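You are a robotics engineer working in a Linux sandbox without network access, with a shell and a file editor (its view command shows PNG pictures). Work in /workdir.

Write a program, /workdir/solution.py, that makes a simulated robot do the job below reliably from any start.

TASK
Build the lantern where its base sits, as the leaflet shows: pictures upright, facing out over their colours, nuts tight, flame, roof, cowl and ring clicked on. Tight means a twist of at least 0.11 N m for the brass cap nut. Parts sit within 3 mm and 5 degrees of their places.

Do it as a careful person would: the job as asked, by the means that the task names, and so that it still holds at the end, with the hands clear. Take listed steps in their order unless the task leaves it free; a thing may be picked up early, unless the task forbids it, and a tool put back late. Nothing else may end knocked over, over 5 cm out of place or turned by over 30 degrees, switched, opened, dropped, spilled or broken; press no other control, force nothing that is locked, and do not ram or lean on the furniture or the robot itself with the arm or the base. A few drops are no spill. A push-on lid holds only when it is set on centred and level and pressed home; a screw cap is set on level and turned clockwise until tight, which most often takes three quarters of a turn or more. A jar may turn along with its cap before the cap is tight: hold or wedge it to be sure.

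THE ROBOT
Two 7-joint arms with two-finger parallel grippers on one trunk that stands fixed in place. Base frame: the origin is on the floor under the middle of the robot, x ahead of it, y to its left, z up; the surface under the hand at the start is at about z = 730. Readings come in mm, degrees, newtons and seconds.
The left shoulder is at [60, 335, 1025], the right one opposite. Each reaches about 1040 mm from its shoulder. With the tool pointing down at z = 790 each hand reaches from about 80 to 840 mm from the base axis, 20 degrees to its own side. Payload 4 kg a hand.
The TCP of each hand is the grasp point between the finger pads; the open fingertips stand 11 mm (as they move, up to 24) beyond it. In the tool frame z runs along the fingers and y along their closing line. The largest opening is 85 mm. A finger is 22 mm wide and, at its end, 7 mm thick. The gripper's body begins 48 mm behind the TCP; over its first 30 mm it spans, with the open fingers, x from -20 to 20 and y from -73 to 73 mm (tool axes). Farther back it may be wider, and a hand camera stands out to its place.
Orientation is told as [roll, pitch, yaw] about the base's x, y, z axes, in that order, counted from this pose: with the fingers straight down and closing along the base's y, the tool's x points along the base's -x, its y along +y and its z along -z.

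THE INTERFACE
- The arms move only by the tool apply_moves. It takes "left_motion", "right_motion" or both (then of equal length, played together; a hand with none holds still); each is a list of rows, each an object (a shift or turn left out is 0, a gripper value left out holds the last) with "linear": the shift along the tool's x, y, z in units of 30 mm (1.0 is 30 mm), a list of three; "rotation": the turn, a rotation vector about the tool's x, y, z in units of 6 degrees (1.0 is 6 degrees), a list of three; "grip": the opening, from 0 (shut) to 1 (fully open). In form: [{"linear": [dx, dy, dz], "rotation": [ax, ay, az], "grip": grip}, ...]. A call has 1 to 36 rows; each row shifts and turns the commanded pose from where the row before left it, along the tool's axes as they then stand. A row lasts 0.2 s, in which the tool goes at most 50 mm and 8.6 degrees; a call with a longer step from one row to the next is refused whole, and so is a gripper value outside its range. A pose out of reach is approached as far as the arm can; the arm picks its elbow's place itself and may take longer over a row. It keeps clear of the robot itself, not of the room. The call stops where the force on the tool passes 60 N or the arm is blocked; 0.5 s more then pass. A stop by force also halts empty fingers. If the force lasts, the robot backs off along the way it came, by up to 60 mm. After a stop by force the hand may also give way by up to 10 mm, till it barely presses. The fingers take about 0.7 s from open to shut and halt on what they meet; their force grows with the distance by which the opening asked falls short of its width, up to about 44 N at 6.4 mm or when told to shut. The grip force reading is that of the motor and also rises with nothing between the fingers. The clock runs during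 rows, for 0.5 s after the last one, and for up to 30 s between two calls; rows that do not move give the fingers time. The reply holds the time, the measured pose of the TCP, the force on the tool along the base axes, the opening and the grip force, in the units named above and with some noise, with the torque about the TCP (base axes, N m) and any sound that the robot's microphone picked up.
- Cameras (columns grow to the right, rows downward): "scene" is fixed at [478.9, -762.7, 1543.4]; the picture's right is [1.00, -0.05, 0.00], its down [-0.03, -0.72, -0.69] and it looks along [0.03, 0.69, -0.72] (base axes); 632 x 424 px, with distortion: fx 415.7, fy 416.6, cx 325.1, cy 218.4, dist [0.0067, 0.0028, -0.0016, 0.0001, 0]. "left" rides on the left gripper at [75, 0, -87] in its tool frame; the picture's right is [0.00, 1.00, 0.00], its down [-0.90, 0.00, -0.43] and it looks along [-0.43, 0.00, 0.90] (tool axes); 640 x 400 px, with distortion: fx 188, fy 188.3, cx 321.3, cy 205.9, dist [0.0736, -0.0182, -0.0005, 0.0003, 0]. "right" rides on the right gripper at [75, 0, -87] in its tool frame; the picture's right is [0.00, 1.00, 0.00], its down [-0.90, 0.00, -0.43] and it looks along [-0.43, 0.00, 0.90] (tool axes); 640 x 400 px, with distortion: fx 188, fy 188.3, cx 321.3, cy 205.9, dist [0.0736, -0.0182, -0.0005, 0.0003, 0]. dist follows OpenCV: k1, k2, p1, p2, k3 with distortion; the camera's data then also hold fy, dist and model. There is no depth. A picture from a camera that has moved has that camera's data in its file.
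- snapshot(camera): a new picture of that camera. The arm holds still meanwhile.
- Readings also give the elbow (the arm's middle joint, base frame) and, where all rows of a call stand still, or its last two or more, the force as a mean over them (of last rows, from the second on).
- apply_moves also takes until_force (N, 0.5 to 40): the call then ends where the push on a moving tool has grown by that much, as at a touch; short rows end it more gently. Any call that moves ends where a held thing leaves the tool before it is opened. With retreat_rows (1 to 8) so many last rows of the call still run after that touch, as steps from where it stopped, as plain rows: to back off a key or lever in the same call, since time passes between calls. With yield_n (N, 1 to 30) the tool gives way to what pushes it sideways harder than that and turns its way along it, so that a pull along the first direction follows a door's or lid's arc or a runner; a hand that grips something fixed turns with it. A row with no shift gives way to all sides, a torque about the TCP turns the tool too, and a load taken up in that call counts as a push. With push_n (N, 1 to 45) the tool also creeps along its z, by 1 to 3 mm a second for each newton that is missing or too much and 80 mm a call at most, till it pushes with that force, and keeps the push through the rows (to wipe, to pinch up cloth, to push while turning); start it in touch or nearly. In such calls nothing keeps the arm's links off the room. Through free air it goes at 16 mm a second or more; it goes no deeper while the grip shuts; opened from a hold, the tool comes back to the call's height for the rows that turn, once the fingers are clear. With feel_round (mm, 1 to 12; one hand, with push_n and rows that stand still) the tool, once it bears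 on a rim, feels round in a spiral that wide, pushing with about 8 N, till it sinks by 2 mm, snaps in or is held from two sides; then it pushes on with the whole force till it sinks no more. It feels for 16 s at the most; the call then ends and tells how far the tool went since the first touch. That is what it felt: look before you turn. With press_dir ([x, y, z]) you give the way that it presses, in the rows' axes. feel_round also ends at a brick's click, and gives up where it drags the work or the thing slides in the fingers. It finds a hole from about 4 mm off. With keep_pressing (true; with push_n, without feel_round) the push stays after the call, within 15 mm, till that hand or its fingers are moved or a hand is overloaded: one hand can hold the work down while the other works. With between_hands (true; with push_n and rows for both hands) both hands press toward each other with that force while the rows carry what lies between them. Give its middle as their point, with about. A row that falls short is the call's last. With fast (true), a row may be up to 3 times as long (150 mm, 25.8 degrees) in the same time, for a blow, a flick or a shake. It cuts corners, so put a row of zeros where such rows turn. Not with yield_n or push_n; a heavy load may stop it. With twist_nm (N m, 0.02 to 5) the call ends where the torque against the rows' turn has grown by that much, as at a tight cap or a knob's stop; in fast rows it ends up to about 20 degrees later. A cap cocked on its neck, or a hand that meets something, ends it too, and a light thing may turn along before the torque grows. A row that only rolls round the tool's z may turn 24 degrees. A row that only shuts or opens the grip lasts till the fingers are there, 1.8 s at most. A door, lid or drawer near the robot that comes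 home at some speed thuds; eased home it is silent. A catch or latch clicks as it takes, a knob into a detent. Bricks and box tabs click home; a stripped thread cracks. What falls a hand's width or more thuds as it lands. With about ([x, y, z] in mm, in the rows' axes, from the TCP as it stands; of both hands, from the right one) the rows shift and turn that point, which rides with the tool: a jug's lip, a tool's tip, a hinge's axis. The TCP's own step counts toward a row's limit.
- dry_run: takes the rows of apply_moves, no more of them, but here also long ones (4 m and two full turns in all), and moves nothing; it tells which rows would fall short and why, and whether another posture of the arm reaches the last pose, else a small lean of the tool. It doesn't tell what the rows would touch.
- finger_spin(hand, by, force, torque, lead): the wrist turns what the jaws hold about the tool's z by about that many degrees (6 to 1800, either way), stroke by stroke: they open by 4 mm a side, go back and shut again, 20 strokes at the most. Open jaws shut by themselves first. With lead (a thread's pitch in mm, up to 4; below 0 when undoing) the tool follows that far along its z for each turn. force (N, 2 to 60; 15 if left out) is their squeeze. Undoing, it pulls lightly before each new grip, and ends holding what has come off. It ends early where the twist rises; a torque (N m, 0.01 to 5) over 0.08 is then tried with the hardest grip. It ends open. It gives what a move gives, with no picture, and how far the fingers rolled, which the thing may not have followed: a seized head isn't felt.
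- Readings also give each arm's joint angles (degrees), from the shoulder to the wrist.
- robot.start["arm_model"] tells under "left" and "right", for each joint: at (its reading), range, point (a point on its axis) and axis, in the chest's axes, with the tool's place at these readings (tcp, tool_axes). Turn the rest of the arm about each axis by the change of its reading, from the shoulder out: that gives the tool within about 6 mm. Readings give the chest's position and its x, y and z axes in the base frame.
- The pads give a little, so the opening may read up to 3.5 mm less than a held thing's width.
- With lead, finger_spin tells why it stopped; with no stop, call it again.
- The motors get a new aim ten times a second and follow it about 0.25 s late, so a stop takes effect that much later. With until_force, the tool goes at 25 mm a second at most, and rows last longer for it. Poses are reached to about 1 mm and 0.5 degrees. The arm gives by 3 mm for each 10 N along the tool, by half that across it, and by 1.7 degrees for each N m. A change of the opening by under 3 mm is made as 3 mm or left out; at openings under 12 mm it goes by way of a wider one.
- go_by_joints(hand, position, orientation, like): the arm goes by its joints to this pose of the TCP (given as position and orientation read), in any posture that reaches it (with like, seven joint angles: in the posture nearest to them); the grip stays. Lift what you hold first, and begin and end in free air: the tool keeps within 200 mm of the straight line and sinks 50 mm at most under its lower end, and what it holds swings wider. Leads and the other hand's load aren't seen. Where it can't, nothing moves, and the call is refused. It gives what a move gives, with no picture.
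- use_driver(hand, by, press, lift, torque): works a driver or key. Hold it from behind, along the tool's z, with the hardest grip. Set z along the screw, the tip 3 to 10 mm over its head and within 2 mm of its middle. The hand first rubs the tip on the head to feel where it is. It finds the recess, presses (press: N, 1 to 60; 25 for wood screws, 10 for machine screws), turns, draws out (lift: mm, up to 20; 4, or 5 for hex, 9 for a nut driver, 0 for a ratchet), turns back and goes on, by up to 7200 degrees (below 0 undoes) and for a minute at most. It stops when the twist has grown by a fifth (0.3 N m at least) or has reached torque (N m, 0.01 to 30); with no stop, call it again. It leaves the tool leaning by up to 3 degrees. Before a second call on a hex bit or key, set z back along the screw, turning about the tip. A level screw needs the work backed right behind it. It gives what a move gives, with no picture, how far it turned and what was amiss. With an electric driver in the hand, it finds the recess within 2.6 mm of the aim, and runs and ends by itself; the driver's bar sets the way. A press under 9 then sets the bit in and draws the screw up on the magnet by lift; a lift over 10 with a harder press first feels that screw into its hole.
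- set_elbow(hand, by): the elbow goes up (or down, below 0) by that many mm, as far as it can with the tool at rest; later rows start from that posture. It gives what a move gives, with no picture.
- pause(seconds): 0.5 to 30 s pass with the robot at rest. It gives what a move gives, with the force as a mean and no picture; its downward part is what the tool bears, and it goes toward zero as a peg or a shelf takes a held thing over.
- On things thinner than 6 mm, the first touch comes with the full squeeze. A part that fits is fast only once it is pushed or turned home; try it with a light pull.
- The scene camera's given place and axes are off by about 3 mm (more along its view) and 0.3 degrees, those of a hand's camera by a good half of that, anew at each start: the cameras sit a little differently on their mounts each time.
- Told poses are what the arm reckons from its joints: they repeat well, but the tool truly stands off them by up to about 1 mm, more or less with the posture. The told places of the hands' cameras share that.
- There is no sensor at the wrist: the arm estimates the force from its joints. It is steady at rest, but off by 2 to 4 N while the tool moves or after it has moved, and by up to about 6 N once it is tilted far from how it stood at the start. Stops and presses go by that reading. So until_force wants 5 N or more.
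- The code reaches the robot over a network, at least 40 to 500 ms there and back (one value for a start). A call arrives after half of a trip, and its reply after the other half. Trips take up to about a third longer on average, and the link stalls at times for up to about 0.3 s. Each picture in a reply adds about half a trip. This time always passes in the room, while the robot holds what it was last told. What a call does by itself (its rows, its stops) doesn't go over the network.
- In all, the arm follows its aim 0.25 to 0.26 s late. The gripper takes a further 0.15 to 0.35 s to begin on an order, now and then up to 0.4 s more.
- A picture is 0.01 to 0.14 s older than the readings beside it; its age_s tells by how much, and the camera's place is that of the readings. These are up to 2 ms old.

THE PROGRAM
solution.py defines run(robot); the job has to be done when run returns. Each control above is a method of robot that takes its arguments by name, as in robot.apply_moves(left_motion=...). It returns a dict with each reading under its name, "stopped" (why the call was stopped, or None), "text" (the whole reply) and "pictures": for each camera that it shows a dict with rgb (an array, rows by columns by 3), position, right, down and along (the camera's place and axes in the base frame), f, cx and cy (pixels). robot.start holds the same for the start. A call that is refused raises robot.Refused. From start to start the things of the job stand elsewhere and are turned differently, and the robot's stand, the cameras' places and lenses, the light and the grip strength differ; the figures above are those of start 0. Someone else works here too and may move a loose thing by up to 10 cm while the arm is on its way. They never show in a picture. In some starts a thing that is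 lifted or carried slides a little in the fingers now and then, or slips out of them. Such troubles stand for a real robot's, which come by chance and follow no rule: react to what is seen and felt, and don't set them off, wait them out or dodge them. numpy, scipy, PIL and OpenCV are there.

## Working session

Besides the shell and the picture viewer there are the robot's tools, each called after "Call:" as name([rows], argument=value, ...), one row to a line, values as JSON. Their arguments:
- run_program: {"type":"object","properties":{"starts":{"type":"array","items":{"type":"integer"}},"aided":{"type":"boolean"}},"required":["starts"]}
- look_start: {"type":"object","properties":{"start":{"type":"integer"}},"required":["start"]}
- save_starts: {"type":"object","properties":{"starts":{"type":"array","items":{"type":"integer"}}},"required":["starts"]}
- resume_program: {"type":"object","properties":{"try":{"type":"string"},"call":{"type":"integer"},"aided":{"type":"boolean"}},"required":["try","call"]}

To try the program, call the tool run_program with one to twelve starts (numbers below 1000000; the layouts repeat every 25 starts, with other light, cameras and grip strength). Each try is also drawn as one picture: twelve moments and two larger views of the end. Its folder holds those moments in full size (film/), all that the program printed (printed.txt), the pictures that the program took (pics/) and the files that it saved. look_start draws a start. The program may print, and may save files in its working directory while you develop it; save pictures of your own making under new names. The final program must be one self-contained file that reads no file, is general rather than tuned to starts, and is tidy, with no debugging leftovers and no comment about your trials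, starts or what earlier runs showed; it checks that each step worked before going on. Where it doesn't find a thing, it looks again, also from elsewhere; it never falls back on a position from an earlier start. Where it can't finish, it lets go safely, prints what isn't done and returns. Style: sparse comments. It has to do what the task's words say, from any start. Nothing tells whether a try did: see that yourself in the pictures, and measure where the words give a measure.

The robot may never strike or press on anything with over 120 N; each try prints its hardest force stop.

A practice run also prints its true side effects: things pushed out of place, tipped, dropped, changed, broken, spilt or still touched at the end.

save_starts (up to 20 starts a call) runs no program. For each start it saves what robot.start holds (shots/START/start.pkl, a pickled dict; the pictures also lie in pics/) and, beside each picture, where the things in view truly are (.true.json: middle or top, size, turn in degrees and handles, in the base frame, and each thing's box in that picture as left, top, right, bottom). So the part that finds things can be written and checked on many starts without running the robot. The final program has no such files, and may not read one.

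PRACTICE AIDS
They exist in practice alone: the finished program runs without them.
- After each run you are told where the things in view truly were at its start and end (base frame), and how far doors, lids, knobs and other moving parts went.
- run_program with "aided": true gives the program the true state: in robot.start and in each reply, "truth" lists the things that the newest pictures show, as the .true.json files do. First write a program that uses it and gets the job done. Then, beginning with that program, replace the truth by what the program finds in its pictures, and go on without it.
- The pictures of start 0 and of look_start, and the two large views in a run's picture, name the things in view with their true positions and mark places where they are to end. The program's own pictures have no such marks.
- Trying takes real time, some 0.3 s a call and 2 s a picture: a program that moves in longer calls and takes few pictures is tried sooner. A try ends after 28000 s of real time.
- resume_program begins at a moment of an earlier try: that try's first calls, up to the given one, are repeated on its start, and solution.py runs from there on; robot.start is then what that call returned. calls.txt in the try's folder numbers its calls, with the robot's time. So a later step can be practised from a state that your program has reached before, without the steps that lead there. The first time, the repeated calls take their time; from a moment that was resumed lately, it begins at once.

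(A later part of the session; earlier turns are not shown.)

```bash
cd /workdir && cat dev/log.py tools/mk.sh tools/w.sh tools/smoke.py tools/fake.py; ls tools runs dev
```

```text
# ================================================================ development logging (not in the final program)
import os, pickle, time, traceback, sys
np.set_printoptions(precision=1, suppress=True, linewidth=200)
_T0 = time.time(); _LOG = open('log.txt', 'w'); _say = print
_START = int(os.getcwd().split('start')[-1]) if 'start' in os.getcwd() else -1
_S = {'b': None, 'n': 0, 't': 0, 'stack': [], 'truth': []}
def print(*a):
    _say('%6.1f' % _S['t'], *a, file=_LOG, flush=True)
_KN = {id(v): k for k, v in list(globals().items()) if isinstance(v, Kind)}
def _pz(pose): return '%s t%.1f@%.0f' % (pose[:3, 3], angle(pose[:3, 2], Z), bearing(pose[:3, 2]))
def _truth(part):
    tt = [t for t in _S['truth'] or [] if part.name in t['name'] and 'centre' in t]
    if not tt or part.pose is None: return ''
    t = min(tt, key=lambda t: norm(t['centre'] - part.centre))
    return 'TRUE-est %s tilt %s/%.1f yaw %s' % (t['centre'] - part.centre, t.get('tilt'), angle(part.pose[:3, 2], Z), t.get('yaw'))
_call = Arm.call
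def _logged_call(self, control, **k):
    before = self.reply
    try:
        return _call(self, control, **k)
    finally:
        r, h = self.reply, self.side
        if r is not before:
            _S['t'] = r['time']; _S['truth'] = r.get('truth')
            ex = [l for l in r['text'].split('\n') if l and not l.startswith(('time', 'left_', 'right_', 'chest', 'left joints', 'right joints'))]
            rows = k.get(h + '_motion', [])
            o = {a: b for a, b in k.items() if a not in (h + '_motion', 'press_dir', 'position', 'orientation', 'like', 'hand')}
            print('   ', h[0], '/'.join(_S['stack'][-1:]), len(rows) or control, o or '', self.pose[:3, 3], np.array(r[h + '_orientation']), 'F', np.array(r[h + '_contact_force']),
                  'M', r[h + '_moment'], 'g', r[h + '_finger_gap'], r[h + '_grasp_force'], 'q', np.round(r[h + '_joint angles']).astype(int), *ex)
Arm.call = _logged_call
def _look(self):
    r = self.robot.snapshot(camera=self.side); p = dict(r['pictures'][self.side]); v = View(p, self)
    _S['truth'] = r.get('truth'); _S['n'] += 1; v.n = _S['n']; sc = _S['b'].scene
    p['rgb'] = cv2.imencode('.png', p['rgb'], [cv2.IMWRITE_PNG_COMPRESSION, 1])[1]
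    os.makedirs('v', exist_ok=True)
    pickle.dump(dict(picture=p, side=self.side, pose=self.pose, gap=self.gap, bias=self.bias, mount=self.mount, grey=self.grey, truth=r.get('truth'), tag=list(_S['stack']),
                     site=sc and sc.site, poses=sc and [q.pose for q in sc.parts], seats=sc and [q.seat for q in sc.parts], time=_S['t'],
                     arms=[(a.pose, a.gap, a.part and sc.parts.index(a.part), a.hold) for a in _S['b'].arms]), open('v/%d.pkl' % v.n, 'wb'))
    print('    look', v.n, self.side[0], '/'.join(_S['stack']))
    return v
Arm.look = _look
_fit = fit
def fit(shape, pose, views, *a, **k):
    out = _fit(shape, pose, views, *a, **k)
    if _S['stack'] and _S['stack'][-1] not in ('recognise',):
        print('  fit', _KN.get(id(shape)), [v.n for v in views], 'sup %.2f' % out[1], 'd', out[0][:3, 3] - pose[:3, 3], 'rot', rotation_vector(out[0] @ inverse(pose)), '->', _pz(out[0]), 'off', *[v.offset for v in views if v.offset.any()])
        pickle.dump((_KN.get(id(shape)), [(v.n, v.pose) for v in views], pose, out, list(_S['stack'])), open('fits.pkl', 'ab'))
    return out
def _wrap(cls, name, after=None):
    if not hasattr(cls, name): return
    f = getattr(cls, name)
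    def g(self, *a, **k):
        _S['stack'].append(name); t0 = time.process_time()
        try:
            out = f(self, *a, **k)
        finally:
            _S['stack'].pop()
        if after: after(self, out, time.process_time() - t0, *a, **k)
        return out
    setattr(cls, name, g)
def _rec(self, out, dt, part, views, spot, *a, **k):
    print('  recognise', part.name, [v.n for v in views], spot, k or '', 'score %.2f' % out[0], carry(out[1], part.shape.centre), 'tilt %.0f' % angle(out[1][:3, 2], Z), 'cpu %.0f' % dt)
    pickle.dump((_KN.get(id(part.shape)), [(v.n, v.pose) for v in views], spot, out[::-1], _S['stack'] + ['recognise']), open('fits.pkl', 'ab'))
def _surv(self, out, dt):
    print('SITE', _pz(self.scene.site), 'yaw %.2f' % bearing(self.scene.site[:3, 0]), [(a.bias, a.mount[:3, 3]) for a in self.arms], 'cpu %.0f' % dt)
    for p in self.scene.parts: print('FOUND', p.name, None if p.pose is None else '%s %.0f' % (p.centre, angle(p.pose[:3, 2], Z)))
def _pick(self, out, dt, part, t):
    print('PICKED', part.name, t.arm.side, 'cost %.1f' % t.cost, 'open', t.opening, 'lean %.0f->%.0f' % (angle((part.origin @ t.grip)[:3, 2], -Z), angle((t.goal @ t.grip)[:3, 2], -Z)), _truth(part))
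def _sight(self, out, dt, arm, *a, **k):
    print('SIGHT', arm.part.name, 'part', _pz(arm.part.pose), 'seat', _pz(out), 'yaw %.1f/%.1f' % (bearing(arm.part.pose[:3, 0]), bearing(out[:3, 0])), _truth(arm.part))
_wrap(Scene, 'recognise', _rec); _wrap(Builder, 'survey', _surv); _wrap(Builder, 'pick', _pick); _wrap(Builder, 'sight', _sight)
_wrap(Builder, 'locate', lambda s, o, dt, part, *a: print('LOCATED', part.name, part.centre, 'cpu %.0f' % dt, _truth(part)))
_wrap(Builder, 'lower', lambda s, o, dt, arm, *a: print('LOWERED', arm.part.name, 'proud %.1f' % o, _truth(arm.part)))
_wrap(Builder, 'install', lambda s, o, dt, part: print('DONE', part.name, 'real %d' % (time.time() - _T0), _truth(part)))
for _n in 'calibrate tour search inspect release put_down post_helper insert tighten recover set_aside park move click verify'.split(): _wrap(Builder, _n)
_persist = Builder.persist
def _go_on(self, step, part, **k):
    try:
        return _persist(self, step, part, **k)
    except Exception as e:
        print('GAVE UP', part.name, e if isinstance(e, Mishap) else traceback.format_exc()); _say('GAVE UP', part.name)
        _S['fails'] = _S.get('fails', 0) + 1
        if _S['fails'] > GO_ON: raise Mishap('too many')
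        try: self.recover()
        except Mishap as m:
            print('recover failed', m)
            for a in self.arms:
                a.part = None; a.aim = a.pose; a.set_gap(a.gap + 12); a.follow([a.eased(raised(a.aim, max(0, 1000 - a.aim[2, 3])))])
GO_ON = 4
Builder.persist = _go_on
_init = Builder.__init__
def _new(self, robot):
    _S['b'] = self; _init(self, robot)
Builder.__init__ = _new
_run = run
def run(robot):
    try: _run(robot)
    except Exception as e:
        print(traceback.format_exc()); _say('CRASH', repr(e)[:100])
#!/bin/bash
cd /workdir; cat src/*.py dev/log.py "$@" > solution.py; python -m py_compile solution.py && wc -l solution.py
#!/bin/bash
# w.sh RUN START T0 T1 [cols]: log window without joint angles
awk -v a=$3 -v b=$4 '$1+0>=a && $1+0<=b' /workdir/runs/0$1_start$2/log.txt | sed -E 's/ q \[[^]]*\]//; s/  +/ /g; s/\[ /[/g; s/ \]/]/g; s/stopped: the force on the tool changed/FORCE/; s/\{.until_force.: ([0-9]+)\}/uf\1/' | if [ -z "$M" ]; then sed -E 's/ M \[[^]]*\]//'; else cat; fi | grep -v " look " | cut -c1-${5:-190}
"""Runs the dev build (solution.py) on the fake robot; real perception code is executed once per kind, results ignored."""
import sys,os,time; sys.path.insert(0,'/workdir/tools')
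import fake,pickle,numpy as np
n=int(sys.argv[1]) if len(sys.argv)>1 else 8
os.makedirs(f'/tmp/smoke_start{n}',exist_ok=True); os.chdir(f'/tmp/smoke_start{n}')
G={'__name__':'sol'}; exec(compile(open('/workdir/solution.py').read(),'/workdir/solution.py','exec'),G)
poses=pickle.load(open(f'/workdir/tools/found{n}.pkl','rb')); site=fake.shift(660,-25+fake.Y0.get(n,0),759)
r=fake.Robot(n); B,S=G['Builder'],G['Scene']; seen={}
def once(f,result,k=2):
    def g(*a,**kw):
        seen[f]=seen.get(f,0)+1
        if seen[f]<=k: f(*a,**kw)
        return result(*a,**kw)
    return g
G['find_base']=once(G['find_base'],lambda *a:site); G['calibrate']=once(G['calibrate'],lambda *a:(np.eye(4),site,0.8))
fn='_fit' if '_fit' in G else 'fit'; G[fn]=once(G[fn],lambda s,p,*a,**k:(p,0.8),150)
def disc(self,parts,views):
    for p in parts: p.pose=poses[self.parts.index(p)]
def sp(self,views):
    for p,k in zip([p for p in self.parts if p.mark],(2,1,0,3)): p.pose=site@G['RACKS'][k]
S.discover=once(S.discover,disc); S.sort_panels=once(S.sort_panels,sp); S.recognise=once(S.recognise,lambda s,p,*a,**k:(0.8,np.eye(4) if p.pose is None else p.pose),20)
S.anchor=once(S.anchor,lambda s,v,*a:setattr(v,'offset',np.zeros(3)),30)
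pick,init=B.pick,B.__init__
def p2(s,part,t): r.width=t.width; return pick(s,part,t)
def i2(s,robot): r.b=s; init(s,robot)
B.pick,B.__init__=p2,i2
G['run'](r); print('sim',int(r.t),'calls',r.n,'pics',r.pics)
if os.path.exists('log.txt'): os.system('grep -A12 -E "Traceback|Trouble|GAVE" log.txt | cut -c1-200 | head -40; grep -c DONE log.txt')
"""Kinematic dry run of the whole builder with perception replaced by stored poses."""
import sys,time; sys.path.insert(0,'/workdir/tools')
import dev
from dev import *
cv2.setNumThreads(1)
class Robot:
    class Refused(Exception): pass
    def __init__(s,n):
        s.start=start(n); s.T={h:rpy(s.start[h+'_position'],s.start[h+'_orientation']) for h in('left','right')}; s.g={'left':85,'right':85}; s.t=0; s.n=0; s.pics=0; s.width=0; s.twists=0
    def reply(s,stopped=None,text=''):
        r={'stopped':stopped,'text':text,'time':s.t}; s.n+=1; s.t+=0.3
        for h,T in s.T.items():
            r[h+'_position']=list(T[:3,3]); r[h+'_orientation']=list(Rotation.from_matrix((T@DOWN)[:3,:3]).as_euler('xyz',degrees=True)); r[h+'_finger_gap']=s.g[h]
            r[h+'_contact_force']=[0,0,0]; r[h+'_moment']=[0,0,0]; r[h+'_grasp_force']=0; r[h+'_joint angles']=[0]*7; r[h+'_elbow']=[0,0,1400]
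        return r
    def apply_moves(s,**k):
        for h in s.T:
            for row in k.get(h+'_motion',[]):
                l=np.array(row.get('linear',[0,0,0]))*30; a=np.array(row.get('rotation',[0,0,0]))*6; f=3 if k.get('fast') else 1
                assert norm(l)<=50*f and norm(a)<=8.6*f,(l,a)
                s.T[h]=s.T[h]@shift(l)@turn(a); s.t+=max(0.2,norm(l)/25*('until_force' in k))
                if 'grip' in row: s.g[h]=max(row['grip']*85,s.width); s.t+=0.5
                arm=[a for a in s.b.arms if a.side==h][0]
                if arm.strain(s.T[h])>3: print('   strain',h,np.round(arm.posture(s.T[h])))
        s.t+=0.5
        if 'twist_nm' in k:
            s.twists+=1
            if s.twists%10>7: return s.reply('twist')
        return s.reply(text='heard: click' if 'push_n' in k else '')
    def go_by_joints(s,hand,position,orientation,like): s.T[hand]=rpy(position,orientation); s.t+=8; return s.reply()
    def pause(s,seconds): s.t+=seconds; return s.reply()
    def finger_spin(s,hand,**k): s.t+=10; s.g[hand]=28; return s.reply('the twist at the wrist rose to the torque asked for')
    def snapshot(s,camera):
        p=dict(s.start['pictures'][camera]); T=s.T[camera]; s.pics+=1
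        p['position']=carry(T,CAMERA_AT); R=T[:3,:3]; p['right']=R@Y; p['down']=R@[-.9026,0,-.4305]; p['along']=R@[-.4305,0,.9026]
        return {'pictures':{camera:p},'text':'','stopped':None}
def go(n,only=None):
    poses=pickle.load(open(f'/workdir/tools/found{n}.pkl','rb')); site=shift(660,-25+Y0.get(n,0),759)
    r=Robot(n); b=r.b=Builder(r)
    dev.find_base=lambda *a: site
    dev.calibrate=lambda *a:(np.eye(4),site,0.8)
    dev.fit=lambda shape,pose,*a,**k:(pose,0.8)
    def disc(self,parts,views):
        for p in parts:
            p.pose=poses[self.parts.index(p)]
            if p.pose is None: p.pose=self.laid(p.shape,turn(p.shape.tilts[1]*X),carry(site,(-150,-450,0)))
    def sp(self,views):
        for p,rack in zip([p for p in self.parts if p.mark],[RACKS[i] for i in np.random.RandomState(n).permutation(4)]): p.pose=site@rack
    Scene.discover=disc; Scene.sort_panels=sp; Scene.recognise=lambda self,part,*a,**k:(0.8,part.pose); Scene.anchor=lambda *a:None
    def wrap(name):
        f=getattr(Builder,name)
        def g(*a,**k):
            t0=time.time()
            if name=='pick':
                part,t=a[:2]; r.width=t.width; T=part.pose@t.grip; E=t.goal@t.grip
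                print('%5.0fs %-12s at %s tilt %3.0f | %-5s cost %.1f open %d lean %2.0f->%2.0f post %s -> %s grip %s%s'%(r.t,part.name,np.round(part.centre),angle(part.pose[:3,2],Z),t.arm.side,t.cost,t.opening,angle(T[:3,2],-Z),angle(E[:3,2],-Z),np.round(t.arm.posture(T)),np.round(t.arm.posture(E)),np.round(t.grip[:3,3]),'' if apart(t.goal,part.seat)[0]<1 else ' DETOUR %s'%np.round(t.goal[:3,3])),flush=True)
            out=f(b,*a,**k)
            if time.time()-t0>8: print('      slow',name,int(time.time()-t0))
            if name=='post_helper' and out is None: print('      no helper')
            if name=='inspect' and len(out)<3: print('      few views',len(out))
            return out
        setattr(b,name,g)
    for nm in 'pick','plan','post_helper','inspect','move': wrap(nm)
    t0=time.time()
    try: b.build()
    except Mishap as m: print('STOP',m)
    print('start',n,'sim',int(r.t),'calls',r.n,'pics',r.pics,'cpu',int(time.time()-t0))
if __name__=='__main__':
    for n in map(int,sys.argv[1:]): go(n)
dev:
log.py

runs:
002_start1
004_start0
005_start0
006_start0
007_start0
008_start0
009_start0
010_start1
010_start10
010_start12
010_start19
010_start2
010_start22
010_start23
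010_start4
010_start5
010_start6
010_start8
010_start9
011_start0
013_start0
013_start11
013_start2
013_start23
013_start8

tools:
cal0.py
cal1.py
cal_start0.pkl
cam.py
det.py
dev.py
ed.py
fake.py
found1.pkl
found10.pkl
found12.pkl
found19.pkl
found2.pkl
found22.pkl
found23.pkl
found4.pkl
found5.pkl
found6.pkl
found8.pkl
found9.pkl
lg.sh
meas.py
mk.sh
moved.py
slides.py
smoke.py
sv.py
truth.py
w.sh
```

```bash
cd /workdir && grep -n -E "left the tool|Trouble" runs/013_start*/log.txt | sed -E 's/ q \[[^]]*\]//; s/  +/ /g' | cut -c1-260 | head -50; cat tools/slides.py; cat tools/sv.py; cat tools/ed.py
```

```text
runs/013_start0/log.txt:307: 484.1 Trouble: the right arm was held up.
runs/013_start0/log.txt:441: 738.2 Trouble: the flame top is not in sight.
runs/013_start0/log.txt:686:1217.2 Trouble: the flame top is not in sight.
runs/013_start0/log.txt:1078:2005.8 Trouble: the flame top cannot be made out.
runs/013_start0/log.txt:1453:2758.1 Trouble: the flame top is not in sight.
runs/013_start0/log.txt:1465:2794.5 l pick 5 [755.7 130.9 903. ] [ 0.3 30.4 -178.8] F [-0.1 1.7 -2.2] M [-0.56, -0.01, -0.2] g 0.0 31.1 stopped in row 5 (left hand): the held thing left the tool; the commanded pose is now the measured one
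runs/013_start0/log.txt:1466:2794.5 Trouble: the post slipped out.
runs/013_start0/log.txt:1467:2794.5 Trouble: the left hand has no clear way.
runs/013_start0/log.txt:1468:2794.5 Trouble: the left hand has no clear way.
runs/013_start0/log.txt:1469:2794.5 Trouble: the left hand has no clear way.
runs/013_start0/log.txt:1470:2794.5 Trouble: the left hand has no clear way.
runs/013_start0/log.txt:1706:3236.4 Trouble: the post does not go in.
runs/013_start0/log.txt:1710:3246.3 Trouble: the left arm was held up.
runs/013_start0/log.txt:1712:3247.8 Trouble: the left arm was held up.
runs/013_start0/log.txt:2165:3979.6 Trouble: the left arm was held up.
runs/013_start0/log.txt:2172:3992.4 Trouble: the left arm was held up.
runs/013_start0/log.txt:2174:3996.2 Trouble: the left arm was held up.
runs/013_start0/log.txt:2201:4032.5 Trouble: the left arm was held up.
runs/013_start0/log.txt:2202:4034.1 l move 15 [789.3 88.9 825.3] [ 14.7 14.3 -176.9] F [ 0.8 1.1 -1.2] M [-0.5, 0.12, -0.22] g 36.4 0.0 stops so far: 1 stopped in row 2 (left hand): the held thing left the tool; the commanded pose is now the measured one
runs/013_start0/log.txt:2203:4034.1 Trouble: the left arm was held up.
runs/013_start0/log.txt:2211:4053.7 Trouble: the right arm was held up.
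runs/013_start0/log.txt:2213:4056.8 Trouble: the right arm was held up.
runs/013_start0/log.txt:2215:4060.8 Trouble: the right arm was held up.
runs/013_start0/log.txt:2217:4064.7 Trouble: the right arm was held up.
runs/013_start0/log.txt:2251:4153.2 Trouble: the right arm was held up.
runs/013_start11/log.txt:262: 406.4 Trouble: the right arm was held up.
runs/013_start11/log.txt:412: 700.5 Trouble: the flame top is not in sight.
runs/013_start11/log.txt:804:1463.5 Trouble: the flame top cannot be made out.
runs/013_start11/log.txt:1027:1890.1 Trouble: the flame top is not in sight.
runs/013_start11/log.txt:1419:2644.3 Trouble: the flame top cannot be made out.
runs/013_start11/log.txt:1808:3184.2 Trouble: the leaf panel does not go in.
runs/013_start11/log.txt:1961:3454.1 Trouble: the leaf panel is not in sight.
runs/013_start11/log.txt:2052:3611.1 Trouble: the leaf panel is not in sight.
runs/013_start11/log.txt:2143:3753.5 Trouble: the leaf panel is not in sight.
runs/013_start11/log.txt:2234:3899.3 Trouble: the leaf panel is not in sight.
runs/013_start11/log.txt:2552:4419.6 Trouble: the right arm was held up.
runs/013_start11/log.txt:2657:4610.5 Trouble: the roof is not in sight.
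runs/013_start11/log.txt:2751:4771.8 Trouble: the roof is not in sight.
runs/013_start11/log.txt:2845:4933.4 Trouble: the roof is not in sight.
runs/013_start11/log.txt:2939:5094.6 Trouble: the roof is not in sight.
runs/013_start11/log.txt:3015:5205.3 Trouble: the fingers missed the ring.
runs/013_start11/log.txt:3042:5255.6 Trouble: the ring cannot be reached.
runs/013_start11/log.txt:3053:5282.2 Trouble: the ring cannot be reached.
runs/013_start11/log.txt:3064:5309.1 Trouble: the ring cannot be reached.
runs/013_start11/log.txt:3075:5336.4 Trouble: the ring cannot be reached.
runs/013_start2/log.txt:264: 440.2 Trouble: the right arm was held up.
runs/013_start2/log.txt:315: 551.1 Trouble: the flame top cannot be made out.
runs/013_start2/log.txt:446: 821.0 Trouble: the flame top is not in sight.
runs/013_start2/log.txt:838:1633.5 Trouble: the flame top cannot be made out.
runs/013_start2/log.txt:965:1902.7 Trouble: the flame top cannot be made out.
import sys,re,glob,numpy as np
for f in sorted(glob.glob(f'/workdir/runs/0{sys.argv[1]}_start*/log.txt')):
    out=[];cur=None
    for l in open(f):
        m=re.match(r' *([\d.]+) (PICKED|SIGHT|LOWERED) (\w+).*TRUE-est \[(.*?)\] tilt (\d+)/([\d.]+)',l)
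        if m:
            e=np.array(m[4].split(),float)
            if m[2]=='PICKED': cur=[m[1],m[3],[]]; out.append(cur)
            if cur and len(cur[2])<3: cur[2].append((m[2][0],e,int(m[5])-float(m[6])))
    print(f.split('/')[-2],len(out))
    for t,n,es in out:
        if any(2.2<np.linalg.norm(e)<40 or abs(a)>3 for _,e,a in es): print('  ',t,n,*['%s%s%.0f'%(k,np.round(e).astype(int),a) for k,e,a in es])
"""sv.py RUN START:VIEW[:KIND] ... : the fit that used this view, drawn in all its views"""
import sys; sys.path.insert(0,'/workdir/tools')
from dev import *
run=int(sys.argv[1]); L=[]; size=int(os.environ.get('S',300))
for a in sys.argv[2:]:
    s,n,*k=a.split(':'); s,n=int(s),int(n)
    kind,vs,p0,(pose,sup),tag=[f for f in rfits(run,s) if n in [m for m,_ in f[1]] and (not k or f[0]==k[0])][-1]
    for m,vp in vs:
        v=rview(run,s,m,vp); K=KINDS[kind]; c=carry(pose,K.centre); half=K.radius*1.5
        if 'sight' in tag and K.radius>60: c=carry(pose,(0,0,0 if not k else 120)); half=32 if K is POST else 80
        L.append(label(vdots(v,carry(pose,visible_edges(v,K,pose)[0]),c,half,size),f'{s}:{m} {kind} {sup:.2f}'))
show(tile(L,int(os.environ.get('N',4))))
def sub(f,*pairs):
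    f='/workdir/'+f; s=open(f).read()
    for a,b in zip(pairs[::2],pairs[1::2]):
        assert s.count(a)==1,(s.count(a),a)
        s=s.replace(a,b)
    open(f,'w').write(s)
def between(f,a,b,new):
    "replace from the start of a up to the start of b (None: end of file)"
    f='/workdir/'+f; s=open(f).read(); assert s.count(a)==1,(s.count(a),a)
    i=s.index(a); j=len(s) if b is None else s.index(b,i+1)
    open(f,'w').write(s[:i]+new+s[j:])
```

```bash
cd /workdir && cat tools/dev.py; grep -n "DONE" runs/013_start2/log.txt | cut -c1-150
```

```text
import sys,glob; sys.path.insert(0,'/workdir/tools')
from cam import pk,tile,show,crop,proj,start,ortho,onz,tri
import pickle,os
try: os.remove('/tmp/m.png')
except OSError: pass
for f in sorted(glob.glob('/workdir/src/*.py')): exec(compile(open(f).read(),f,'exec'))
np.set_printoptions(precision=2,suppress=True,linewidth=150)
from cal0 import adj
CAL=pickle.load(open('/workdir/tools/cal_start0.pkl','rb'))
def pic0(run,n):
    p=pk(run,n)
    if 'pictures' in p: side,p=list(p['pictures'].items())[0]; p['side']=side
    return adj(p,CAL[p['side']])
def dots(p,P,centre,half,size=450,col=(255,0,0)):
    im,M=crop(p,centre,half,size); im=im.copy()
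    if len(P):
        for u,v in proj(p,P)@M[:,:2].T+M[:,2]:
            if abs(u)<5000 and abs(v)<5000: cv2.circle(im,(int(u*16),int(v*16)),14,col,-1,cv2.LINE_AA,4)
    return im[::-1,::-1].copy()
def vis(p,shape,pose):
    eye=local(pose,p['position']); P,T=shape.contour(eye); k=~shape.hides(eye,P,-0.15)
    return carry(pose,P[k]),T[k]@pose[:3,:3].T
def rpy(pos,o):
    T=shift(pos); T[:3,:3]=Rotation.from_euler('xyz',o,degrees=True).as_matrix(); return T@DOWN
class FakeArm:
    def __init__(s): s.bias=np.zeros(3); s.mount=np.eye(4)
Y0={1:-100,23:-100,7:-50,8:-50,2:50,4:50,5:50,9:50,19:100,22:100}
SURV=[1,2,4,5,6,8,9,10,12,19,22,23]
def mkview(p,arms):
    if p['side']=='scene': v=View(p)
    else:
        a=arms[p['side']]; a.pose=shift(p['tool'][0]+a.bias); a.pose[:3,:3]=p['tool'][1]; a.gap=p['gap']; v=View(p,a)
    v.truth=p.get('truth'); return v
def survey(s):
    arms={'left':FakeArm(),'right':FakeArm()}; V={}
    for f in sorted(glob.glob(f'/workdir/runs/01[02]_start{s}/*.pkl')): V[f.split('/')[-1][:-4]]=mkview(pickle.load(open(f,'rb')),arms)
    return arms,V
def vdots(v,P,centre,half,size=300,col=(255,0,0),im=None):
    u=v.project(np.array(centre,float)); s=size/(2*half*v.scale(centre)); M=np.array([[s,0,size/2-s*u[0]],[0,s,size/2-s*u[1]]])
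    im=cv2.warpAffine(np.clip(v.rgb if im is None else im,0,255).astype(np.uint8),M,(size,size),flags=cv2.INTER_CUBIC)
    if len(P):
        for a,b in v.project(P)@M[:,:2].T+M[:,2]:
            if abs(a)<5000 and abs(b)<5000: cv2.circle(im,(int(a*16),int(b*16)),13,col,-1,cv2.LINE_AA,4)
    return im[::-1,::-1].copy()
def vdraw(v,shape,pose,size=300,half=None,**k):
    return vdots(v,carry(pose,visible_edges(v,shape,pose,**k)[0]),carry(pose,shape.centre),half or shape.radius*1.5,size)
def calibrated(s):
    arms,V=survey(s); site=shift(660,-25+Y0.get(s,0),759)
    for side,a in arms.items():
        a.mount,a.site,a.sup=calibrate([v for n,v in V.items() if n[:2]=='c'+side[0]],site@nudge(np.array([1.5,-1.5,0,0,0,1]))); a.bias=site[:3,3]-a.site[:3,3]
    return arms,V,site
def truths(V):
    out={}
    for v in V.values():
        for t in v.truth or []:
            if not any(k[0]==t['name'] and norm(np.subtract(k[1],t['centre']))<12 for k in out): out[t['name'],tuple(t['centre'])]=t
    return list(out.values())
NAMES={'cup':CUP,'body':BODY,'battery':BATTERY,'flame':FLAME,'cowl':COWL,'ring':RING,'nut':NUT,'roof':ROOF}
def mkscene(s):
    arms,V,site=calibrated(s); sc=Scene(site); hv=[v for v in V.values() if v.arm]
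    P=carry(site,plane(BOARD_LOW,BOARD_HIGH,10,BOARD).reshape(-1,3))
    for a in arms.values(): a.grey=np.median(np.vstack([sample(v.tint,v.project(P))[v.shows(P)] for v in hv if v.arm is a]),0)
    sc.sort_panels(hv)
    return arms,V,hv,sc
KINDS={k:v for k,v in globals().items() if isinstance(v,Kind)}
def rview(run,s,n,pose=None):
    d=pickle.load(open(f'/workdir/runs/{run:03d}_start{s}/v/{n}.pkl','rb')); a=FakeArm()
    a.pose,a.gap,a.bias,a.mount,a.grey,a.side=d['pose'],d['gap'],d['bias'],d['mount'],d['grey'],d['side']
    if 'survey' in d['tag']:
        fs=sorted(glob.glob(f'/workdir/runs/{run:03d}_start{s}/v/*.pkl'),key=lambda f:int(f.split('/')[-1][:-4]))
        e=next(e for e in (pickle.load(open(f,'rb')) for f in fs[n:]) if e['side']==a.side and 'survey' not in e['tag'])
        a.pose=shift(e['bias']-a.bias)@a.pose; a.bias,a.mount,a.grey=e['bias'],e['mount'],e['grey']; d['site']=e['site']
    p=dict(d['picture']); p['rgb']=cv2.imdecode(p['rgb'],1); v=View(p,a); v.d=d; v.n=n; v.truth=d['truth']
    if pose is not None: v.offset=pose[:3,3]-v.pose[:3,3]
    return v
def rscene(v):
    sc=Scene(v.d['site'])
    for p,a,b in zip(sc.parts,v.d['poses'],v.d['seats']): p.pose,p.seat=a,b
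    return sc
def rfits(run,s):
    f=open(f'/workdir/runs/{run:03d}_start{s}/fits.pkl','rb'); out=[]
    try:
        while True: out.append(pickle.load(f))
    except EOFError: return out
def label(im,t):
    im=np.ascontiguousarray(im); cv2.putText(im,t,(3,13),0,0.45,(0,0,0),3); cv2.putText(im,t,(3,13),0,0.45,(255,255,0),1); return im
120: 200.4 DONE candle cup real 268 TRUE-est [1.4 0.1 0. ] tilt 0/0.0 yaw -136.0
158: 259.4 DONE candle body real 331 TRUE-est [1.4 0.1 0.5] tilt 0/0.0 yaw 114.0
197: 326.2 DONE battery real 402 TRUE-est [ 0.4 -1.9  0.5] tilt 0/0.0 yaw -45.0
996:1977.7 DONE post real 2395 TRUE-est [ 1.3 -0.   0.5] tilt 0/0.0 yaw -90.0
1032:2041.9 DONE post real 2497 TRUE-est [ 1.5 -0.   0.5] tilt 0/0.0 yaw -90.0
1064:2096.5 DONE post real 2555 TRUE-est [1.3 1.2 0.5] tilt 0/0.0 yaw 180.0
1095:2150.2 DONE post real 2619 TRUE-est [0.5 0.2 0.5] tilt 0/0.0 yaw -90.0
1129:2203.7 DONE flower panel real 2675 TRUE-est [0.5 0.1 0.5] tilt 0/0.0 yaw -180.0
1160:2257.1 DONE wave panel real 2730 TRUE-est [0.4 1.  0.5] tilt 0/0.0 yaw 90.0
1207:2322.1 DONE sun panel real 2806 TRUE-est [2.3 1.1 0.5] tilt 0/0.0 yaw 0.0
1238:2369.8 DONE leaf panel real 2859 TRUE-est [0.4 0.2 0.5] tilt 0/0.0 yaw -90.0
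1267:2412.8 DONE top frame real 2899 TRUE-est [0.4 0.1 0.5] tilt 0/0.0 yaw -90.0
1405:2639.3 DONE cap nut real 3318 TRUE-est [-245.5 -105.   -34.2] tilt 93/0.0 yaw 101.0
1488:2793.2 DONE cap nut real 3591 TRUE-est [-33.7 -84.8 -34.2] tilt 93/0.0 yaw 139.0
1555:2905.3 DONE cap nut real 3829 TRUE-est [  37.5   -1.8 -145.2] tilt 87/0.0 yaw 22.0
```

```bash
cd /workdir && tools/w.sh 13 2 150 445 200 | head -130
```

```text
 157.4 r move 15 [417.7 -446. 1000.1] [0.1 10.2 179.7] F [-0.6 -0.7 1.1] g 85.2 0.0
 162.5 l move 20 [434.9 -243.4 815.7] [-11. -8.5 31.2] F [-2.6 0.2 1.4] g 66.5 0.0
 162.5 fit CUP [24] sup 0.62 d [0.3 0.8 -0.] rot [0. 0. 0.7] -> [458.5 -246.4 738.6] t21.6@-179 off
 164.1 l pick 1 [438.6 -245.2 802.1] [-11.1 -8.4 31.7] F [-2.1 0.3 1.7] g 66.5 0.1
 166.3 l pick 4 uf7 [445.6 -246.5 771.4] [-11. -8.4 31.7] F [-0.9 0.5 1.3] g 66.5 0.0
 167.6 l pick 2 [445.1 -247.9 767.4] [-10.7 -8.8 31.6] F [-1.1 1.3 0.6] g 66.5 0.0
 168.8 l pick 2 [446.2 -247.4 768.5] [-11.1 -8.5 31.7] F [-0.9 0.7 0.2] g 66.5 0.2
 170.0 l pick 2 [445.1 -247. 767.9] [-11.1 -8.5 31.7] F [-1.5 1.1 0.8] g 66.5 0.1
 171.2 l pick 2 [445.6 -247.8 767.5] [-10.7 -8.8 31.6] F [-1.8 0.8 1.3] g 66.5 0.0
 173.3 l pick 1 [445.5 -247.8 767.6] [-10.7 -8.8 31.6] F [-1.5 0.8 1.] g 46.8 43.6
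 175.3 l pick 5 [445.8 -247.7 813.1] [-10.7 -8.8 31.6] F [-1.5 -0.1 0.3] g 46.8 43.5
 175.3 PICKED candle cup left cost 3.2 open 66 lean 14->10 TRUE-est [0.3 -0.5 0.1] tilt 21/21.6 yaw 164.0
 180.0 l move 17 [659.6 22.1 806.5] [-0.2 9.5 89.9] F [-0.3 1. 0.2] g 46.8 43.5
 185.1 r post_helper 20 [660. -74.5 832.3] [-0.2 59.9 -90.1] F [-2. -0.6 -0.1] g 85.2 0.2
 186.3 l insert 2 uf7 [660.5 22.2 797.] [-0.1 9.5 89.9] F [0.4 -0.4 0.6] g 46.8 43.4
 186.3 fit CUP [25, 26] sup 0.57 d [-0.4 0.7 -0.9] rot [-0.2 0. 0.] -> [659.9 24.2 764.3] t0.3@-107 off [-0.3 -0.8 -0.1] [-0.2 0.4 -0.1]
 186.3 SIGHT candle cup part [660.5 24.4 765.3] t0.5@-101 seat [659.6 24.9 750.5] t0.0@0 yaw -30.1/-29.9 TRUE-est [-0.5 -0.3 -0.8] tilt 1/0.5 yaw -137.0
 188.7 l insert 2 [660.5 22.2 794.4] [-0.2 9.5 89.9] F [-0.3 0.1 1.5] g 46.8 43.3
 189.9 l insert 2 [661. 23.3 793.6] [-0.2 9.5 89.9] F [-0.9 0.8 1.] g 46.8 43.4
 191.1 l insert 2 [659.9 22.3 793.4] [-0.1 10. 90.4] F [0.9 0.6 0.7] g 46.8 43.5
 192.3 l insert 2 [659.8 23.4 793.1] [0.4 9.9 90.] F [-0.5 1. 0.3] g 46.8 43.4
 193.7 l insert 2 [660.9 23.2 793.] [0. 10. 89.9] F [-0.9 1.2 0.5] g 46.8 43.4
 196.3 l lower 9 uf7 [660.7 23.2 783.1] [-0.1 10. 89.9] F [0.2 1.2 1.5] g 46.8 43.0
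 197.3 l lower 1 uf7 [660.7 23.1 783.] [0. 10. 90.] F [-0.2 1.3 3.3] g 46.8 43.7
 197.3 LOWERED candle cup proud -0.2 TRUE-est [1. 0.1 1.2] tilt 1/0.2 yaw -137.0
 198.8 l release 1 [661.1 23.1 781.8] [0. 9.9 90.] F [-0.9 0.5 1.3] g 58.5 0.0
 200.4 l release 4 [660.7 29.8 819.2] [0. 10. 90.] F [0. -0.1 1.2] g 58.5 0.0
 200.4 DONE candle cup real 268 TRUE-est [1.4 0.1 0.] tilt 0/0.0 yaw -136.0
 204.9 l move 18 [417.7 445. 999.1] [-0.1 10.2 -179.8] F [-1. -0.3 0.] g 58.5 0.1
 208.0 r move 11 [517.2 -357.6 798.1] [0. -19.8 -90.3] F [-0.6 -0.7 0.1] g 85.2 0.0
 212.6 r move 16 [502.8 -342.6 797.6] [0.3 -20. 179.8] F [-2.2 -1.3 -0.7] g 85.2 0.1
 216.6 r move 13 [477.5 -412.3 773.3] [0.1 19.9 -120.3] F [-0.4 -0.4 2.2] g 85.2 0.0
 216.6 recognise candle body [27, 28, 29] [518. -341.2 758.7] score 0.82 [517.6 -341.6 759.] tilt 0 cpu 2
 216.6 LOCATED candle body [517.6 -341.6 759.] cpu 2 TRUE-est [0.4 0.6 -0.] tilt 0/0.2 yaw 114.0
 224.8 r move 5 [514.4 -352.6 833.1] [0.1 9.9 -105.1] F [-0.2 -0.7 1.1] g 56.0 0.1
 224.8 fit BODY [30] sup 0.73 d [0.2 -0.1 -0.] rot [-0.1 0.1 -0.] -> [517.8 -341.6 739.] t0.1@-36 off
 226.3 r pick 1 [514.9 -350.1 818.1] [-0.1 10. -105.2] F [-0.5 -0.9 0.9] g 56.5 0.0
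 228.4 r pick 4 uf7 [517. -344.9 788.1] [0. 10. -105.2] F [0.4 -0.2 0.6] g 56.5 0.0
 229.7 r pick 2 [517. -342.4 783.3] [-0.1 10. -105.2] F [0.6 0.5 1.] g 56.5 0.1
 230.9 r pick 2 [518.1 -343.7 783.6] [0. 10. -105.2] F [0.6 0.5 0.4] g 56.0 0.0
 232.2 r pick 2 [517.5 -342. 783.7] [-0.5 10. -105.3] F [0.3 -0.6 0.4] g 56.5 0.0
 233.3 r pick 2 [516.8 -343.4 783.5] [0. 10. -105.2] F [-0.2 -0.3 0.8] g 56.5 0.1
 235.3 r pick 1 [516.9 -343.3 783.4] [0. 10. -105.2] F [0.1 -0.5 1.] g 37.5 43.4
 237.1 r pick 5 [517.1 -343.4 828.5] [0. 10. -105.2] F [-0.4 -0.8 0.3] g 37.5 43.8
 237.1 PICKED candle body right cost 1.3 open 56 lean 10->10 TRUE-est [0.4 0.6 -0.1] tilt 0/0.0 yaw 114.0
 242.0 r move 17 [657.2 22.9 833.2] [-0.1 10.1 -104.9] F [-0.3 -0.6 -0.3] g 37.5 43.6
 243.4 r insert 2 uf7 [657.6 23.4 823.4] [-0.1 10.1 -104.9] F [0.1 -0.7 0.7] g 37.5 43.2
 243.4 fit CUP [31] sup 0.64 d [0.4 -0.1 -0.] rot [-0.1 0. -0.1] -> [660. 24.8 750.4] t0.2@85 off [-0.3 0.5 0.1]
 243.4 fit BODY [31] sup 0.71 d [-0.1 -0.4 -0.] rot [-0.2 0. 0.] -> [657.7 25.4 779.] t0.1@43 off [-0.3 0.5 0.1]
 243.4 SIGHT candle body part [658.1 25.3 779.] t0.1@-60 seat [660. 24.9 754.5] t0.0@0 yaw 0.1/0.1 TRUE-est [-0.1 0.8 0.] tilt 0/0.1 yaw 114.0
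 245.3 r insert 2 [658.3 23.2 820.] [-0.1 10.1 -104.9] F [-0.7 -0.6 1.3] g 37.5 43.2
 246.5 r insert 2 [660. 22.3 820.3] [0.3 10.6 -104.8] F [-0.8 -0.7 0.9] g 37.5 43.4
 247.7 r insert 2 [660.1 22.9 819.4] [-0.2 10.1 -104.9] F [0.7 -0.2 0.1] g 37.5 43.5
 248.9 r insert 2 [660. 23. 819.9] [-0.2 10.1 -104.9] F [0.5 0. 0.1] g 37.5 43.7
 251.8 r lower 16 uf7 [659.7 23.7 813.5] [-0.2 10. -104.9] F [0.8 -0.7 0.5] g 37.5 42.7 stopped in row 11 (right hand): the force on the tool changed by as much as was asked; the commanded pose now li
 254.8 r lower 11 uf7 [659.2 22.5 801.3] [0.3 10.1 -104.8] F [0.1 -1. 0.4] g 37.5 43.4
 256.3 r lower 3 uf7 [659.6 22.8 799.2] [0.3 10.1 -104.8] F [-0.1 -1.3 2.7] g 37.5 43.4
 256.3 LOWERED candle body proud 0.4 TRUE-est [1.1 0.3 0.2] tilt 0/0.3 yaw 114.0
 257.7 r release 1 [659.7 22.6 796.9] [0.3 10.1 -104.8] F [0.7 -0.8 1.4] g 48.5 0.1
 259.4 r release 4 [657.6 15.6 835.7] [0.4 10.2 -104.8] F [-0.2 -0.7 0.2] g 48.5 0.0
 259.4 DONE candle body real 331 TRUE-est [1.4 0.1 0.5] tilt 0/0.0 yaw 114.0
 263.8 r move 17 [740.3 -418.8 794.3] [0.2 -20. -90.2] F [-0.1 0. 0.7] g 85.2 0.1
 272.3 r move 35 [752.9 -397.6 794.8] [-0.2 -20. 29.9] F [-0.6 -1.6 2.2] g 85.2 0.0
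 277.3 r move 18 [716.7 -391.7 788.] [-0.3 0.2 150.] F [-0.2 0. 0.2] g 85.2 0.1
 277.3 recognise battery [32, 33, 34] [740. -404.4 754.6] score 0.47 [739.6 -404.5 754.7] tilt 0 cpu 1
 277.3 recognise battery [32, 33, 34] [740. -404.4 754.6] {'thorough': True} score 0.47 [739.6 -404.5 754.7] tilt 0 cpu 6
 277.3 LOCATED battery [739.6 -404.5 754.7] cpu 7 TRUE-est [0.4 0.5 0.3] tilt 0/0.3 yaw -80.0
 289.0 r move 10 [732.4 -406.2 842.7] [0.1 10.7 -169.4] F [0. 0.7 1.5] g 44.0 0.2
 289.0 fit BATTERY [35] sup 0.52 d [-0.7 0.1 -0.] rot [0.1 0.1 0.] -> [739. -404.3 729.7] t0.3@-131 off
 290.6 r pick 1 [734.5 -405.3 828.] [0.1 10.7 -169.4] F [0. -0.8 1.6] g 44.0 0.2
 292.6 r pick 4 uf7 [739.5 -405. 796.9] [0.1 10.6 -169.4] F [0.2 0.7 2.2] g 44.0 0.1
 293.9 r pick 2 [740.1 -403.9 792.8] [-0.1 10.2 -170.] F [0.1 -1.1 1.8] g 44.0 0.0
 295.1 r pick 2 [739.6 -404.2 792.2] [-0.6 10.4 -169.5] F [-0.6 -0.5 0.7] g 44.0 0.0
 296.4 r pick 2 [740.9 -404.2 792.2] [-0.1 10.2 -169.5] F [0.1 -0.9 0.9] g 44.0 0.0
 297.6 r pick 2 [739.8 -404.2 793.1] [-0.1 10.2 -169.5] F [-0.1 -0.7 0.7] g 44.0 0.1
 299.2 r pick 1 [739.9 -404.1 793.2] [-0.2 10.2 -169.5] F [-0.2 -0.7 0.8] g 25.2 43.5
 301.0 r pick 5 [740.3 -404.3 838.3] [-0.2 10. -169.5] F [-0.1 0. 0.9] g 25.2 44.3
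 301.0 PICKED battery right cost 2.2 open 44 lean 10->10 TRUE-est [0.8 0.4 0.2] tilt 0/0.2 yaw -80.0
 304.8 r move 13 [661. 26. 873.3] [-0.2 9.9 -134.9] F [-0.7 -0.4 1.1] g 25.2 43.5
 309.1 l post_helper 15 [591.2 143.3 860.2] [-0.3 39.8 119.8] F [-1.9 1.9 3.] g 85.2 0.1
 310.3 r insert 2 uf7 [661. 25.3 862.6] [-0.2 9.9 -134.9] F [0.3 -0.8 0.5] g 25.2 43.3
 310.3 fit BODY [36, 37] sup 0.73 d [0.6 -0.1 0.1] rot [-0. -0. 0.] -> [660.2 24.8 754.5] t0.0@121 off [0. 0. 0.3] [-0.1 -0.5 -0.2]
 310.3 fit BATTERY [36, 37] sup 0.46 d [1. 1.4 -0.4] rot [1.8 -1.7 -0.] -> [661. 25.9 799.] t2.4@-129 off [0. 0. 0.3] [-0.1 -0.5 -0.2]
 310.3 SIGHT battery part [660. 24.5 799.1] t0.2@-18 seat [660.2 24.8 758.5] t0.0@0 yaw 60.1/60.1 TRUE-est [0.9 0.5 0.9] tilt 0/0.2 yaw -46.0
 312.7 r insert 2 [662.9 25.9 860.2] [-0.1 7.3 -134.9] F [-0.9 0. 0.5] g 25.2 44.2
 313.9 r insert 2 [661.7 26.3 860.2] [0. 7.3 -134.9] F [-0.7 -0.6 0.6] g 25.2 43.8
 315.1 r insert 2 [661.6 26.4 859.9] [0.4 7.6 -134.9] F [-1. -1.1 0.4] g 25.2 44.2
 319.2 r lower 16 uf7 [661.3 26.4 840.7] [0.4 7.6 -134.9] F [-0.1 -0.9 0.5] g 25.2 44.1
 320.4 r lower 2 uf7 [660.9 26. 831.9] [0.4 7.5 -134.9] F [-0.1 -0.9 0.7] g 25.2 44.2
 322.8 r lower 8 uf7 [661.4 25.8 822.3] [0.4 7.7 -134.9] F [-0.5 -0.6 3.5] g 25.2 43.8
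 322.8 LOWERED battery proud 0.3 TRUE-est [0. -0.3 0.3] tilt 3/0.4 yaw -46.0
 324.5 r release 1 [661.5 25.9 820.2] [0.4 7.7 -134.9] F [-1.2 0.7 0.2] g 36.0 0.0
 326.2 r release 4 [657.6 22.4 858.2] [0.4 7.7 -134.9] F [0.2 -0.6 -0.3] g 36.0 0.2
 326.2 DONE battery real 402 TRUE-est [0.4 -1.9 0.5] tilt 0/0.0 yaw -45.0
 329.6 l move 13 [418.4 444.7 998.7] [-0.2 10.2 -179.9] F [-1.2 0.6 1.3] g 85.2 0.1
 333.1 r move 12 [519.3 -216.9 797.3] [0.2 -20.1 -120.1] F [-1. -0.3 -1.] g 84.8 0.0
 337.7 r move 16 [514.5 -198.9 796.7] [-0.3 -19.9 150.1] F [-2. 0.2 -0.8] g 84.8 0.1
 342.2 r move 16 [551.2 -160.7 820.8] [-0.4 -20. 60.1] F [-0.8 -0.4 0.9] g 84.8 0.0
 342.2 recognise flame top [38, 39, 40] [526.4 -204.8 757.4] score 0.81 [529.4 -205.5 758.3] tilt 90 cpu 2
 342.2 LOCATED flame top [529.4 -205.5 758.3] cpu 2 TRUE-est [-0.4 0.5 -0.3] tilt 90/90.1 yaw -17.0
 352.4 r move 31 [534.7 -183. 813.3] [0.3 -30.2 -106.7] F [-1.2 -0.3 -0.5] g 56.0 0.1
 352.4 fit FLAME [41] sup 0.50 d [-0.4 0.4 -0.1] rot [0.1 -0. 0.4] -> [522.5 -227.6 758.2] t90.0@74 off
 353.9 r pick 1 [532.5 -189.4 800.9] [0.3 -29.7 -106.3] F [-0.6 -1. -0.4] g 56.0 0.0
 356.0 r pick 4 uf7 [528. -204.8 773.8] [0.3 -29.7 -106.3] F [-1.2 0.2 -0.2] g 56.0 0.1
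 357.2 r pick 2 [528.7 -206.1 770.7] [-0.2 -30.2 -106.] F [-1.4 0.4 -0.3] g 56.0 0.1
 359.3 r pick 1 [528.7 -206. 770.9] [-0.2 -30.2 -106.] F [-1.4 0.3 -0.3] g 37.5 43.4
 361.2 r pick 5 [528.6 -206.1 816.4] [-0.2 -30.1 -106.] F [-1.2 -1.4 -1.3] g 37.5 43.3
 361.2 PICKED flame top right cost 2.9 open 56 lean 30->60 TRUE-est [0.1 -0.8 -0.8] tilt 90/90.1 yaw -17.0
 365.2 r move 16 [544.4 -277.5 785.8] [-0.5 59.9 -70.3] F [-1.7 -1.2 -0.4] g 37.5 43.2
 367.1 r put_down 5 uf7 [544.3 -276.9 764.9] [-0.5 59.9 -70.4] F [-1.4 0.2 -0.4] g 37.5 43.2
 369.0 r put_down 5 uf7 [544.4 -277.3 762.1] [-0.3 59.9 -70.2] F [-1.9 -0.8 2.5] g 37.5 43.2
 370.4 r release 1 [544.3 -277.2 760.9] [-0.3 59.9 -70.2] F [-1.4 -1.1 -0.6] g 48.5 0.1
 372.1 r release 4 [555.6 -308.9 780.2] [-0.3 59.9 -70.2] F [-1.8 -0.6 -0.7] g 48.5 0.0
 375.8 r move 14 [540.3 -278.8 804.2] [-0.3 -20. -89.9] F [0.1 -1.2 0.6] g 85.2 0.0
 380.5 r move 16 [527.6 -265.7 804.] [0.3 -20. -179.9] F [-1.7 -1.1 0.3] g 85.2 0.0
 384.4 r move 13 [499.7 -335. 780.4] [0.2 19.9 -119.9] F [-0.8 0.7 1.2] g 85.2 0.1
 384.4 recognise flame top [42, 43, 44] [540.1 -265.5 763.1] score 0.79 [539.5 -265.1 762.2] tilt 0 cpu 2
 384.4 LOCATED flame top [539.5 -265.1 762.2] cpu 2 TRUE-est [0.5 0.1 -0.2] tilt 0/0.0 yaw -60.0
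 390.3 r move 6 [539. -271.8 813.4] [-0.1 9.9 -95.5] F [-0.2 -1.1 0.4] g 56.5 0.1
 390.3 fit FLAME [45] sup 0.57 d [-0.1 -0.2 -0.] rot [0. -0. 0.] -> [539.5 -265.3 738.6] t0.1@-107 off
 391.9 r pick 1 [539.5 -269.8 798.4] [-0.1 9.9 -95.6] F [0.4 -0.7 -0.2] g 56.5 0.0
 394.1 r pick 4 uf7 [539.3 -264.3 768.3] [-0.1 9.9 -95.6] F [0.3 -0.4 0.5] g 56.5 0.0
 395.3 r pick 2 [539.9 -263.1 763.8] [0. 9.9 -95.6] F [0.6 -0.2 0.7] g 56.5 0.1
 396.6 r pick 2 [539.7 -264.2 764.] [0. 10.4 -95.1] F [0.2 -0.2 0.7] g 56.5 0.0
 397.8 r pick 2 [539.7 -263.4 764.] [0. 9.9 -95.6] F [1.3 -0.9 0.4] g 56.5 0.1
 400.0 r pick 1 [539.6 -263.4 764.1] [0. 9.9 -95.6] F [1.3 -0.9 0.6] g 37.5 43.5
 401.8 r pick 5 [539.6 -263.7 809.5] [0. 9.9 -95.6] F [0.2 0.1 -0.2] g 37.5 43.4
 401.8 PICKED flame top right cost 1.0 open 56 lean 10->10 TRUE-est [0.6 0.6 0.5] tilt 0/0.1 yaw -60.0
 405.9 r move 14 [660.7 26.5 849.2] [-0.1 9.9 -105.1] F [-0.9 -0.9 0.3] g 37.5 43.5
 409.8 l post_helper 13 [591.6 143.9 874.3] [-0.2 39.9 120.2] F [-2.4 1.4 4.2] g 85.2 0.0
```

```bash
cd /workdir && python tools/slides.py 13; tools/w.sh 13 0 2780 2795 220; ls runs/013_start8 runs/013_start8/film
```

```text
013_start0 19
   347.1 battery P[-1  0  0]-2 S[0 0 0]1 L[ 0 -1  1]3
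   2817.4 post P[ 0 -1  0]-0 S[ 2 -1  1]-0 L[0 0 0]-0
   2937.2 post P[  2  -1 -17]-0 S[  4   4 -19]5 L[  5   7 -19]8
   4150.3 roof P[3 0 1]0
013_start11 18
   3064.9 leaf P[0 1 0]-0 S[0 0 0]-0 L[ 1  1 -4]-0
013_start2 18
   2451.2 cap P[0 0 0]-0 S[0 1 0]-0 L[ 1  0 -3]-1
   2552.4 cap P[-126  167   66]93 S[-246 -104  -51]93 L[-246 -105  -39]93
   2824.8 cap P[ 0  0 -1]-0 S[ 1  0 -1]-0 L[-1  0 -3]2
013_start23 17
   3558.0 cap P[163   1 114]-88 S[   0 -109  -10]-0 L[   0 -110    0]-0
013_start8 18
   165.6 candle P[0 0 0]-0 S[ 0 -1  0]-0 L[ 2 -1  1]-0
   1658.3 post P[1 0 2]-0 S[1 0 2]-0 L[2 0 1]-0
   1713.2 post P[1 0 1]-0 S[2 0 2]-0 L[ 0 -1  0]-0
   1769.2 post P[1 0 2]-0 S[0 0 2]-0 L[ 1 -2  1]-0
   1830.0 post P[2 1 2]-0 S[1 1 1]-0 L[ 1  0 -1]-0
   3078.3 cap P[-77  81 -51]30 S[-234  116 -159]-0 L[-235  115 -152]-0
   3344.5 cap P[ 0  0 -1]-1 S[-1 -1 -2]1 L[ 1 -1  2]26
2780.4 r move 10 [417.3 -444.1 1000.4] [0.1 9.9 -179.7] F [0. -0.3 -0.5] g 85.2 0.0
2783.8 l move 12 [732.8 130.2 901.3] [0.2 30.2 -179.7] F [-0.5 0.3 -2.7] g 38.4 0.1
2783.8 fit POST [452] sup 0.48 d [-0.4 0.3 -0.] rot [-0. -0. 1.1] -> [759.9 130.3 738.2] t0.0@129 off
2785.3 l pick 1 [739.4 130.3 888.2] [0.3 30.3 -178.8] F [-0.5 1.3 -1.6] g 38.4 0.1
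2787.4 l pick 4 uf7 [754.8 130.8 862.] [0.2 30.3 -178.8] F [-0.7 1.5 -1.5] g 38.4 0.0
2788.7 l pick 2 [756. 129.3 858.1] [-0.4 29.9 -179.1] F [0.4 0.6 -0.9] g 38.4 0.1
2789.9 l pick 2 [755.8 130.7 858.3] [0.2 29.8 -178.8] F [-0.5 0.6 -1.6] g 38.4 0.0
2791.1 l pick 2 [755.8 130.2 858.] [0.3 30.3 -178.8] F [0. 1.7 -1.3] g 38.4 0.1
2792.6 l pick 1 [755.8 130.4 857.8] [0.2 30.3 -178.8] F [-0.1 1.7 -1.2] g 20.0 43.8
2794.5 l pick 5 [755.7 130.9 903.] [0.3 30.4 -178.8] F [-0.1 1.7 -2.2] g 0.0 31.1 stopped in row 5 (left hand): the held thing left the tool; the commanded pose is now the measured one
2794.5 Trouble: the post slipped out.
2794.5 Trouble: the left hand has no clear way.
2794.5 Trouble: the left hand has no clear way.
2794.5 Trouble: the left hand has no clear way.
2794.5 Trouble: the left hand has no clear way.
2794.5 GAVE UP post the post could not be fitted
2794.5 recover failed the left hand has no clear way
runs/013_start8:
calls.txt
film
film.png
fits.pkl
log.txt
pics
printed.txt
solution.py
v

runs/013_start8/film:
00_0s.png
01_89s.png
02_240s.png
03_479s.png
04_995s.png
05_1402s.png
06_1930s.png
07_2636s.png
08_3596s.png
09_4208s.png
10_4919s.png
11_5577s.png
```

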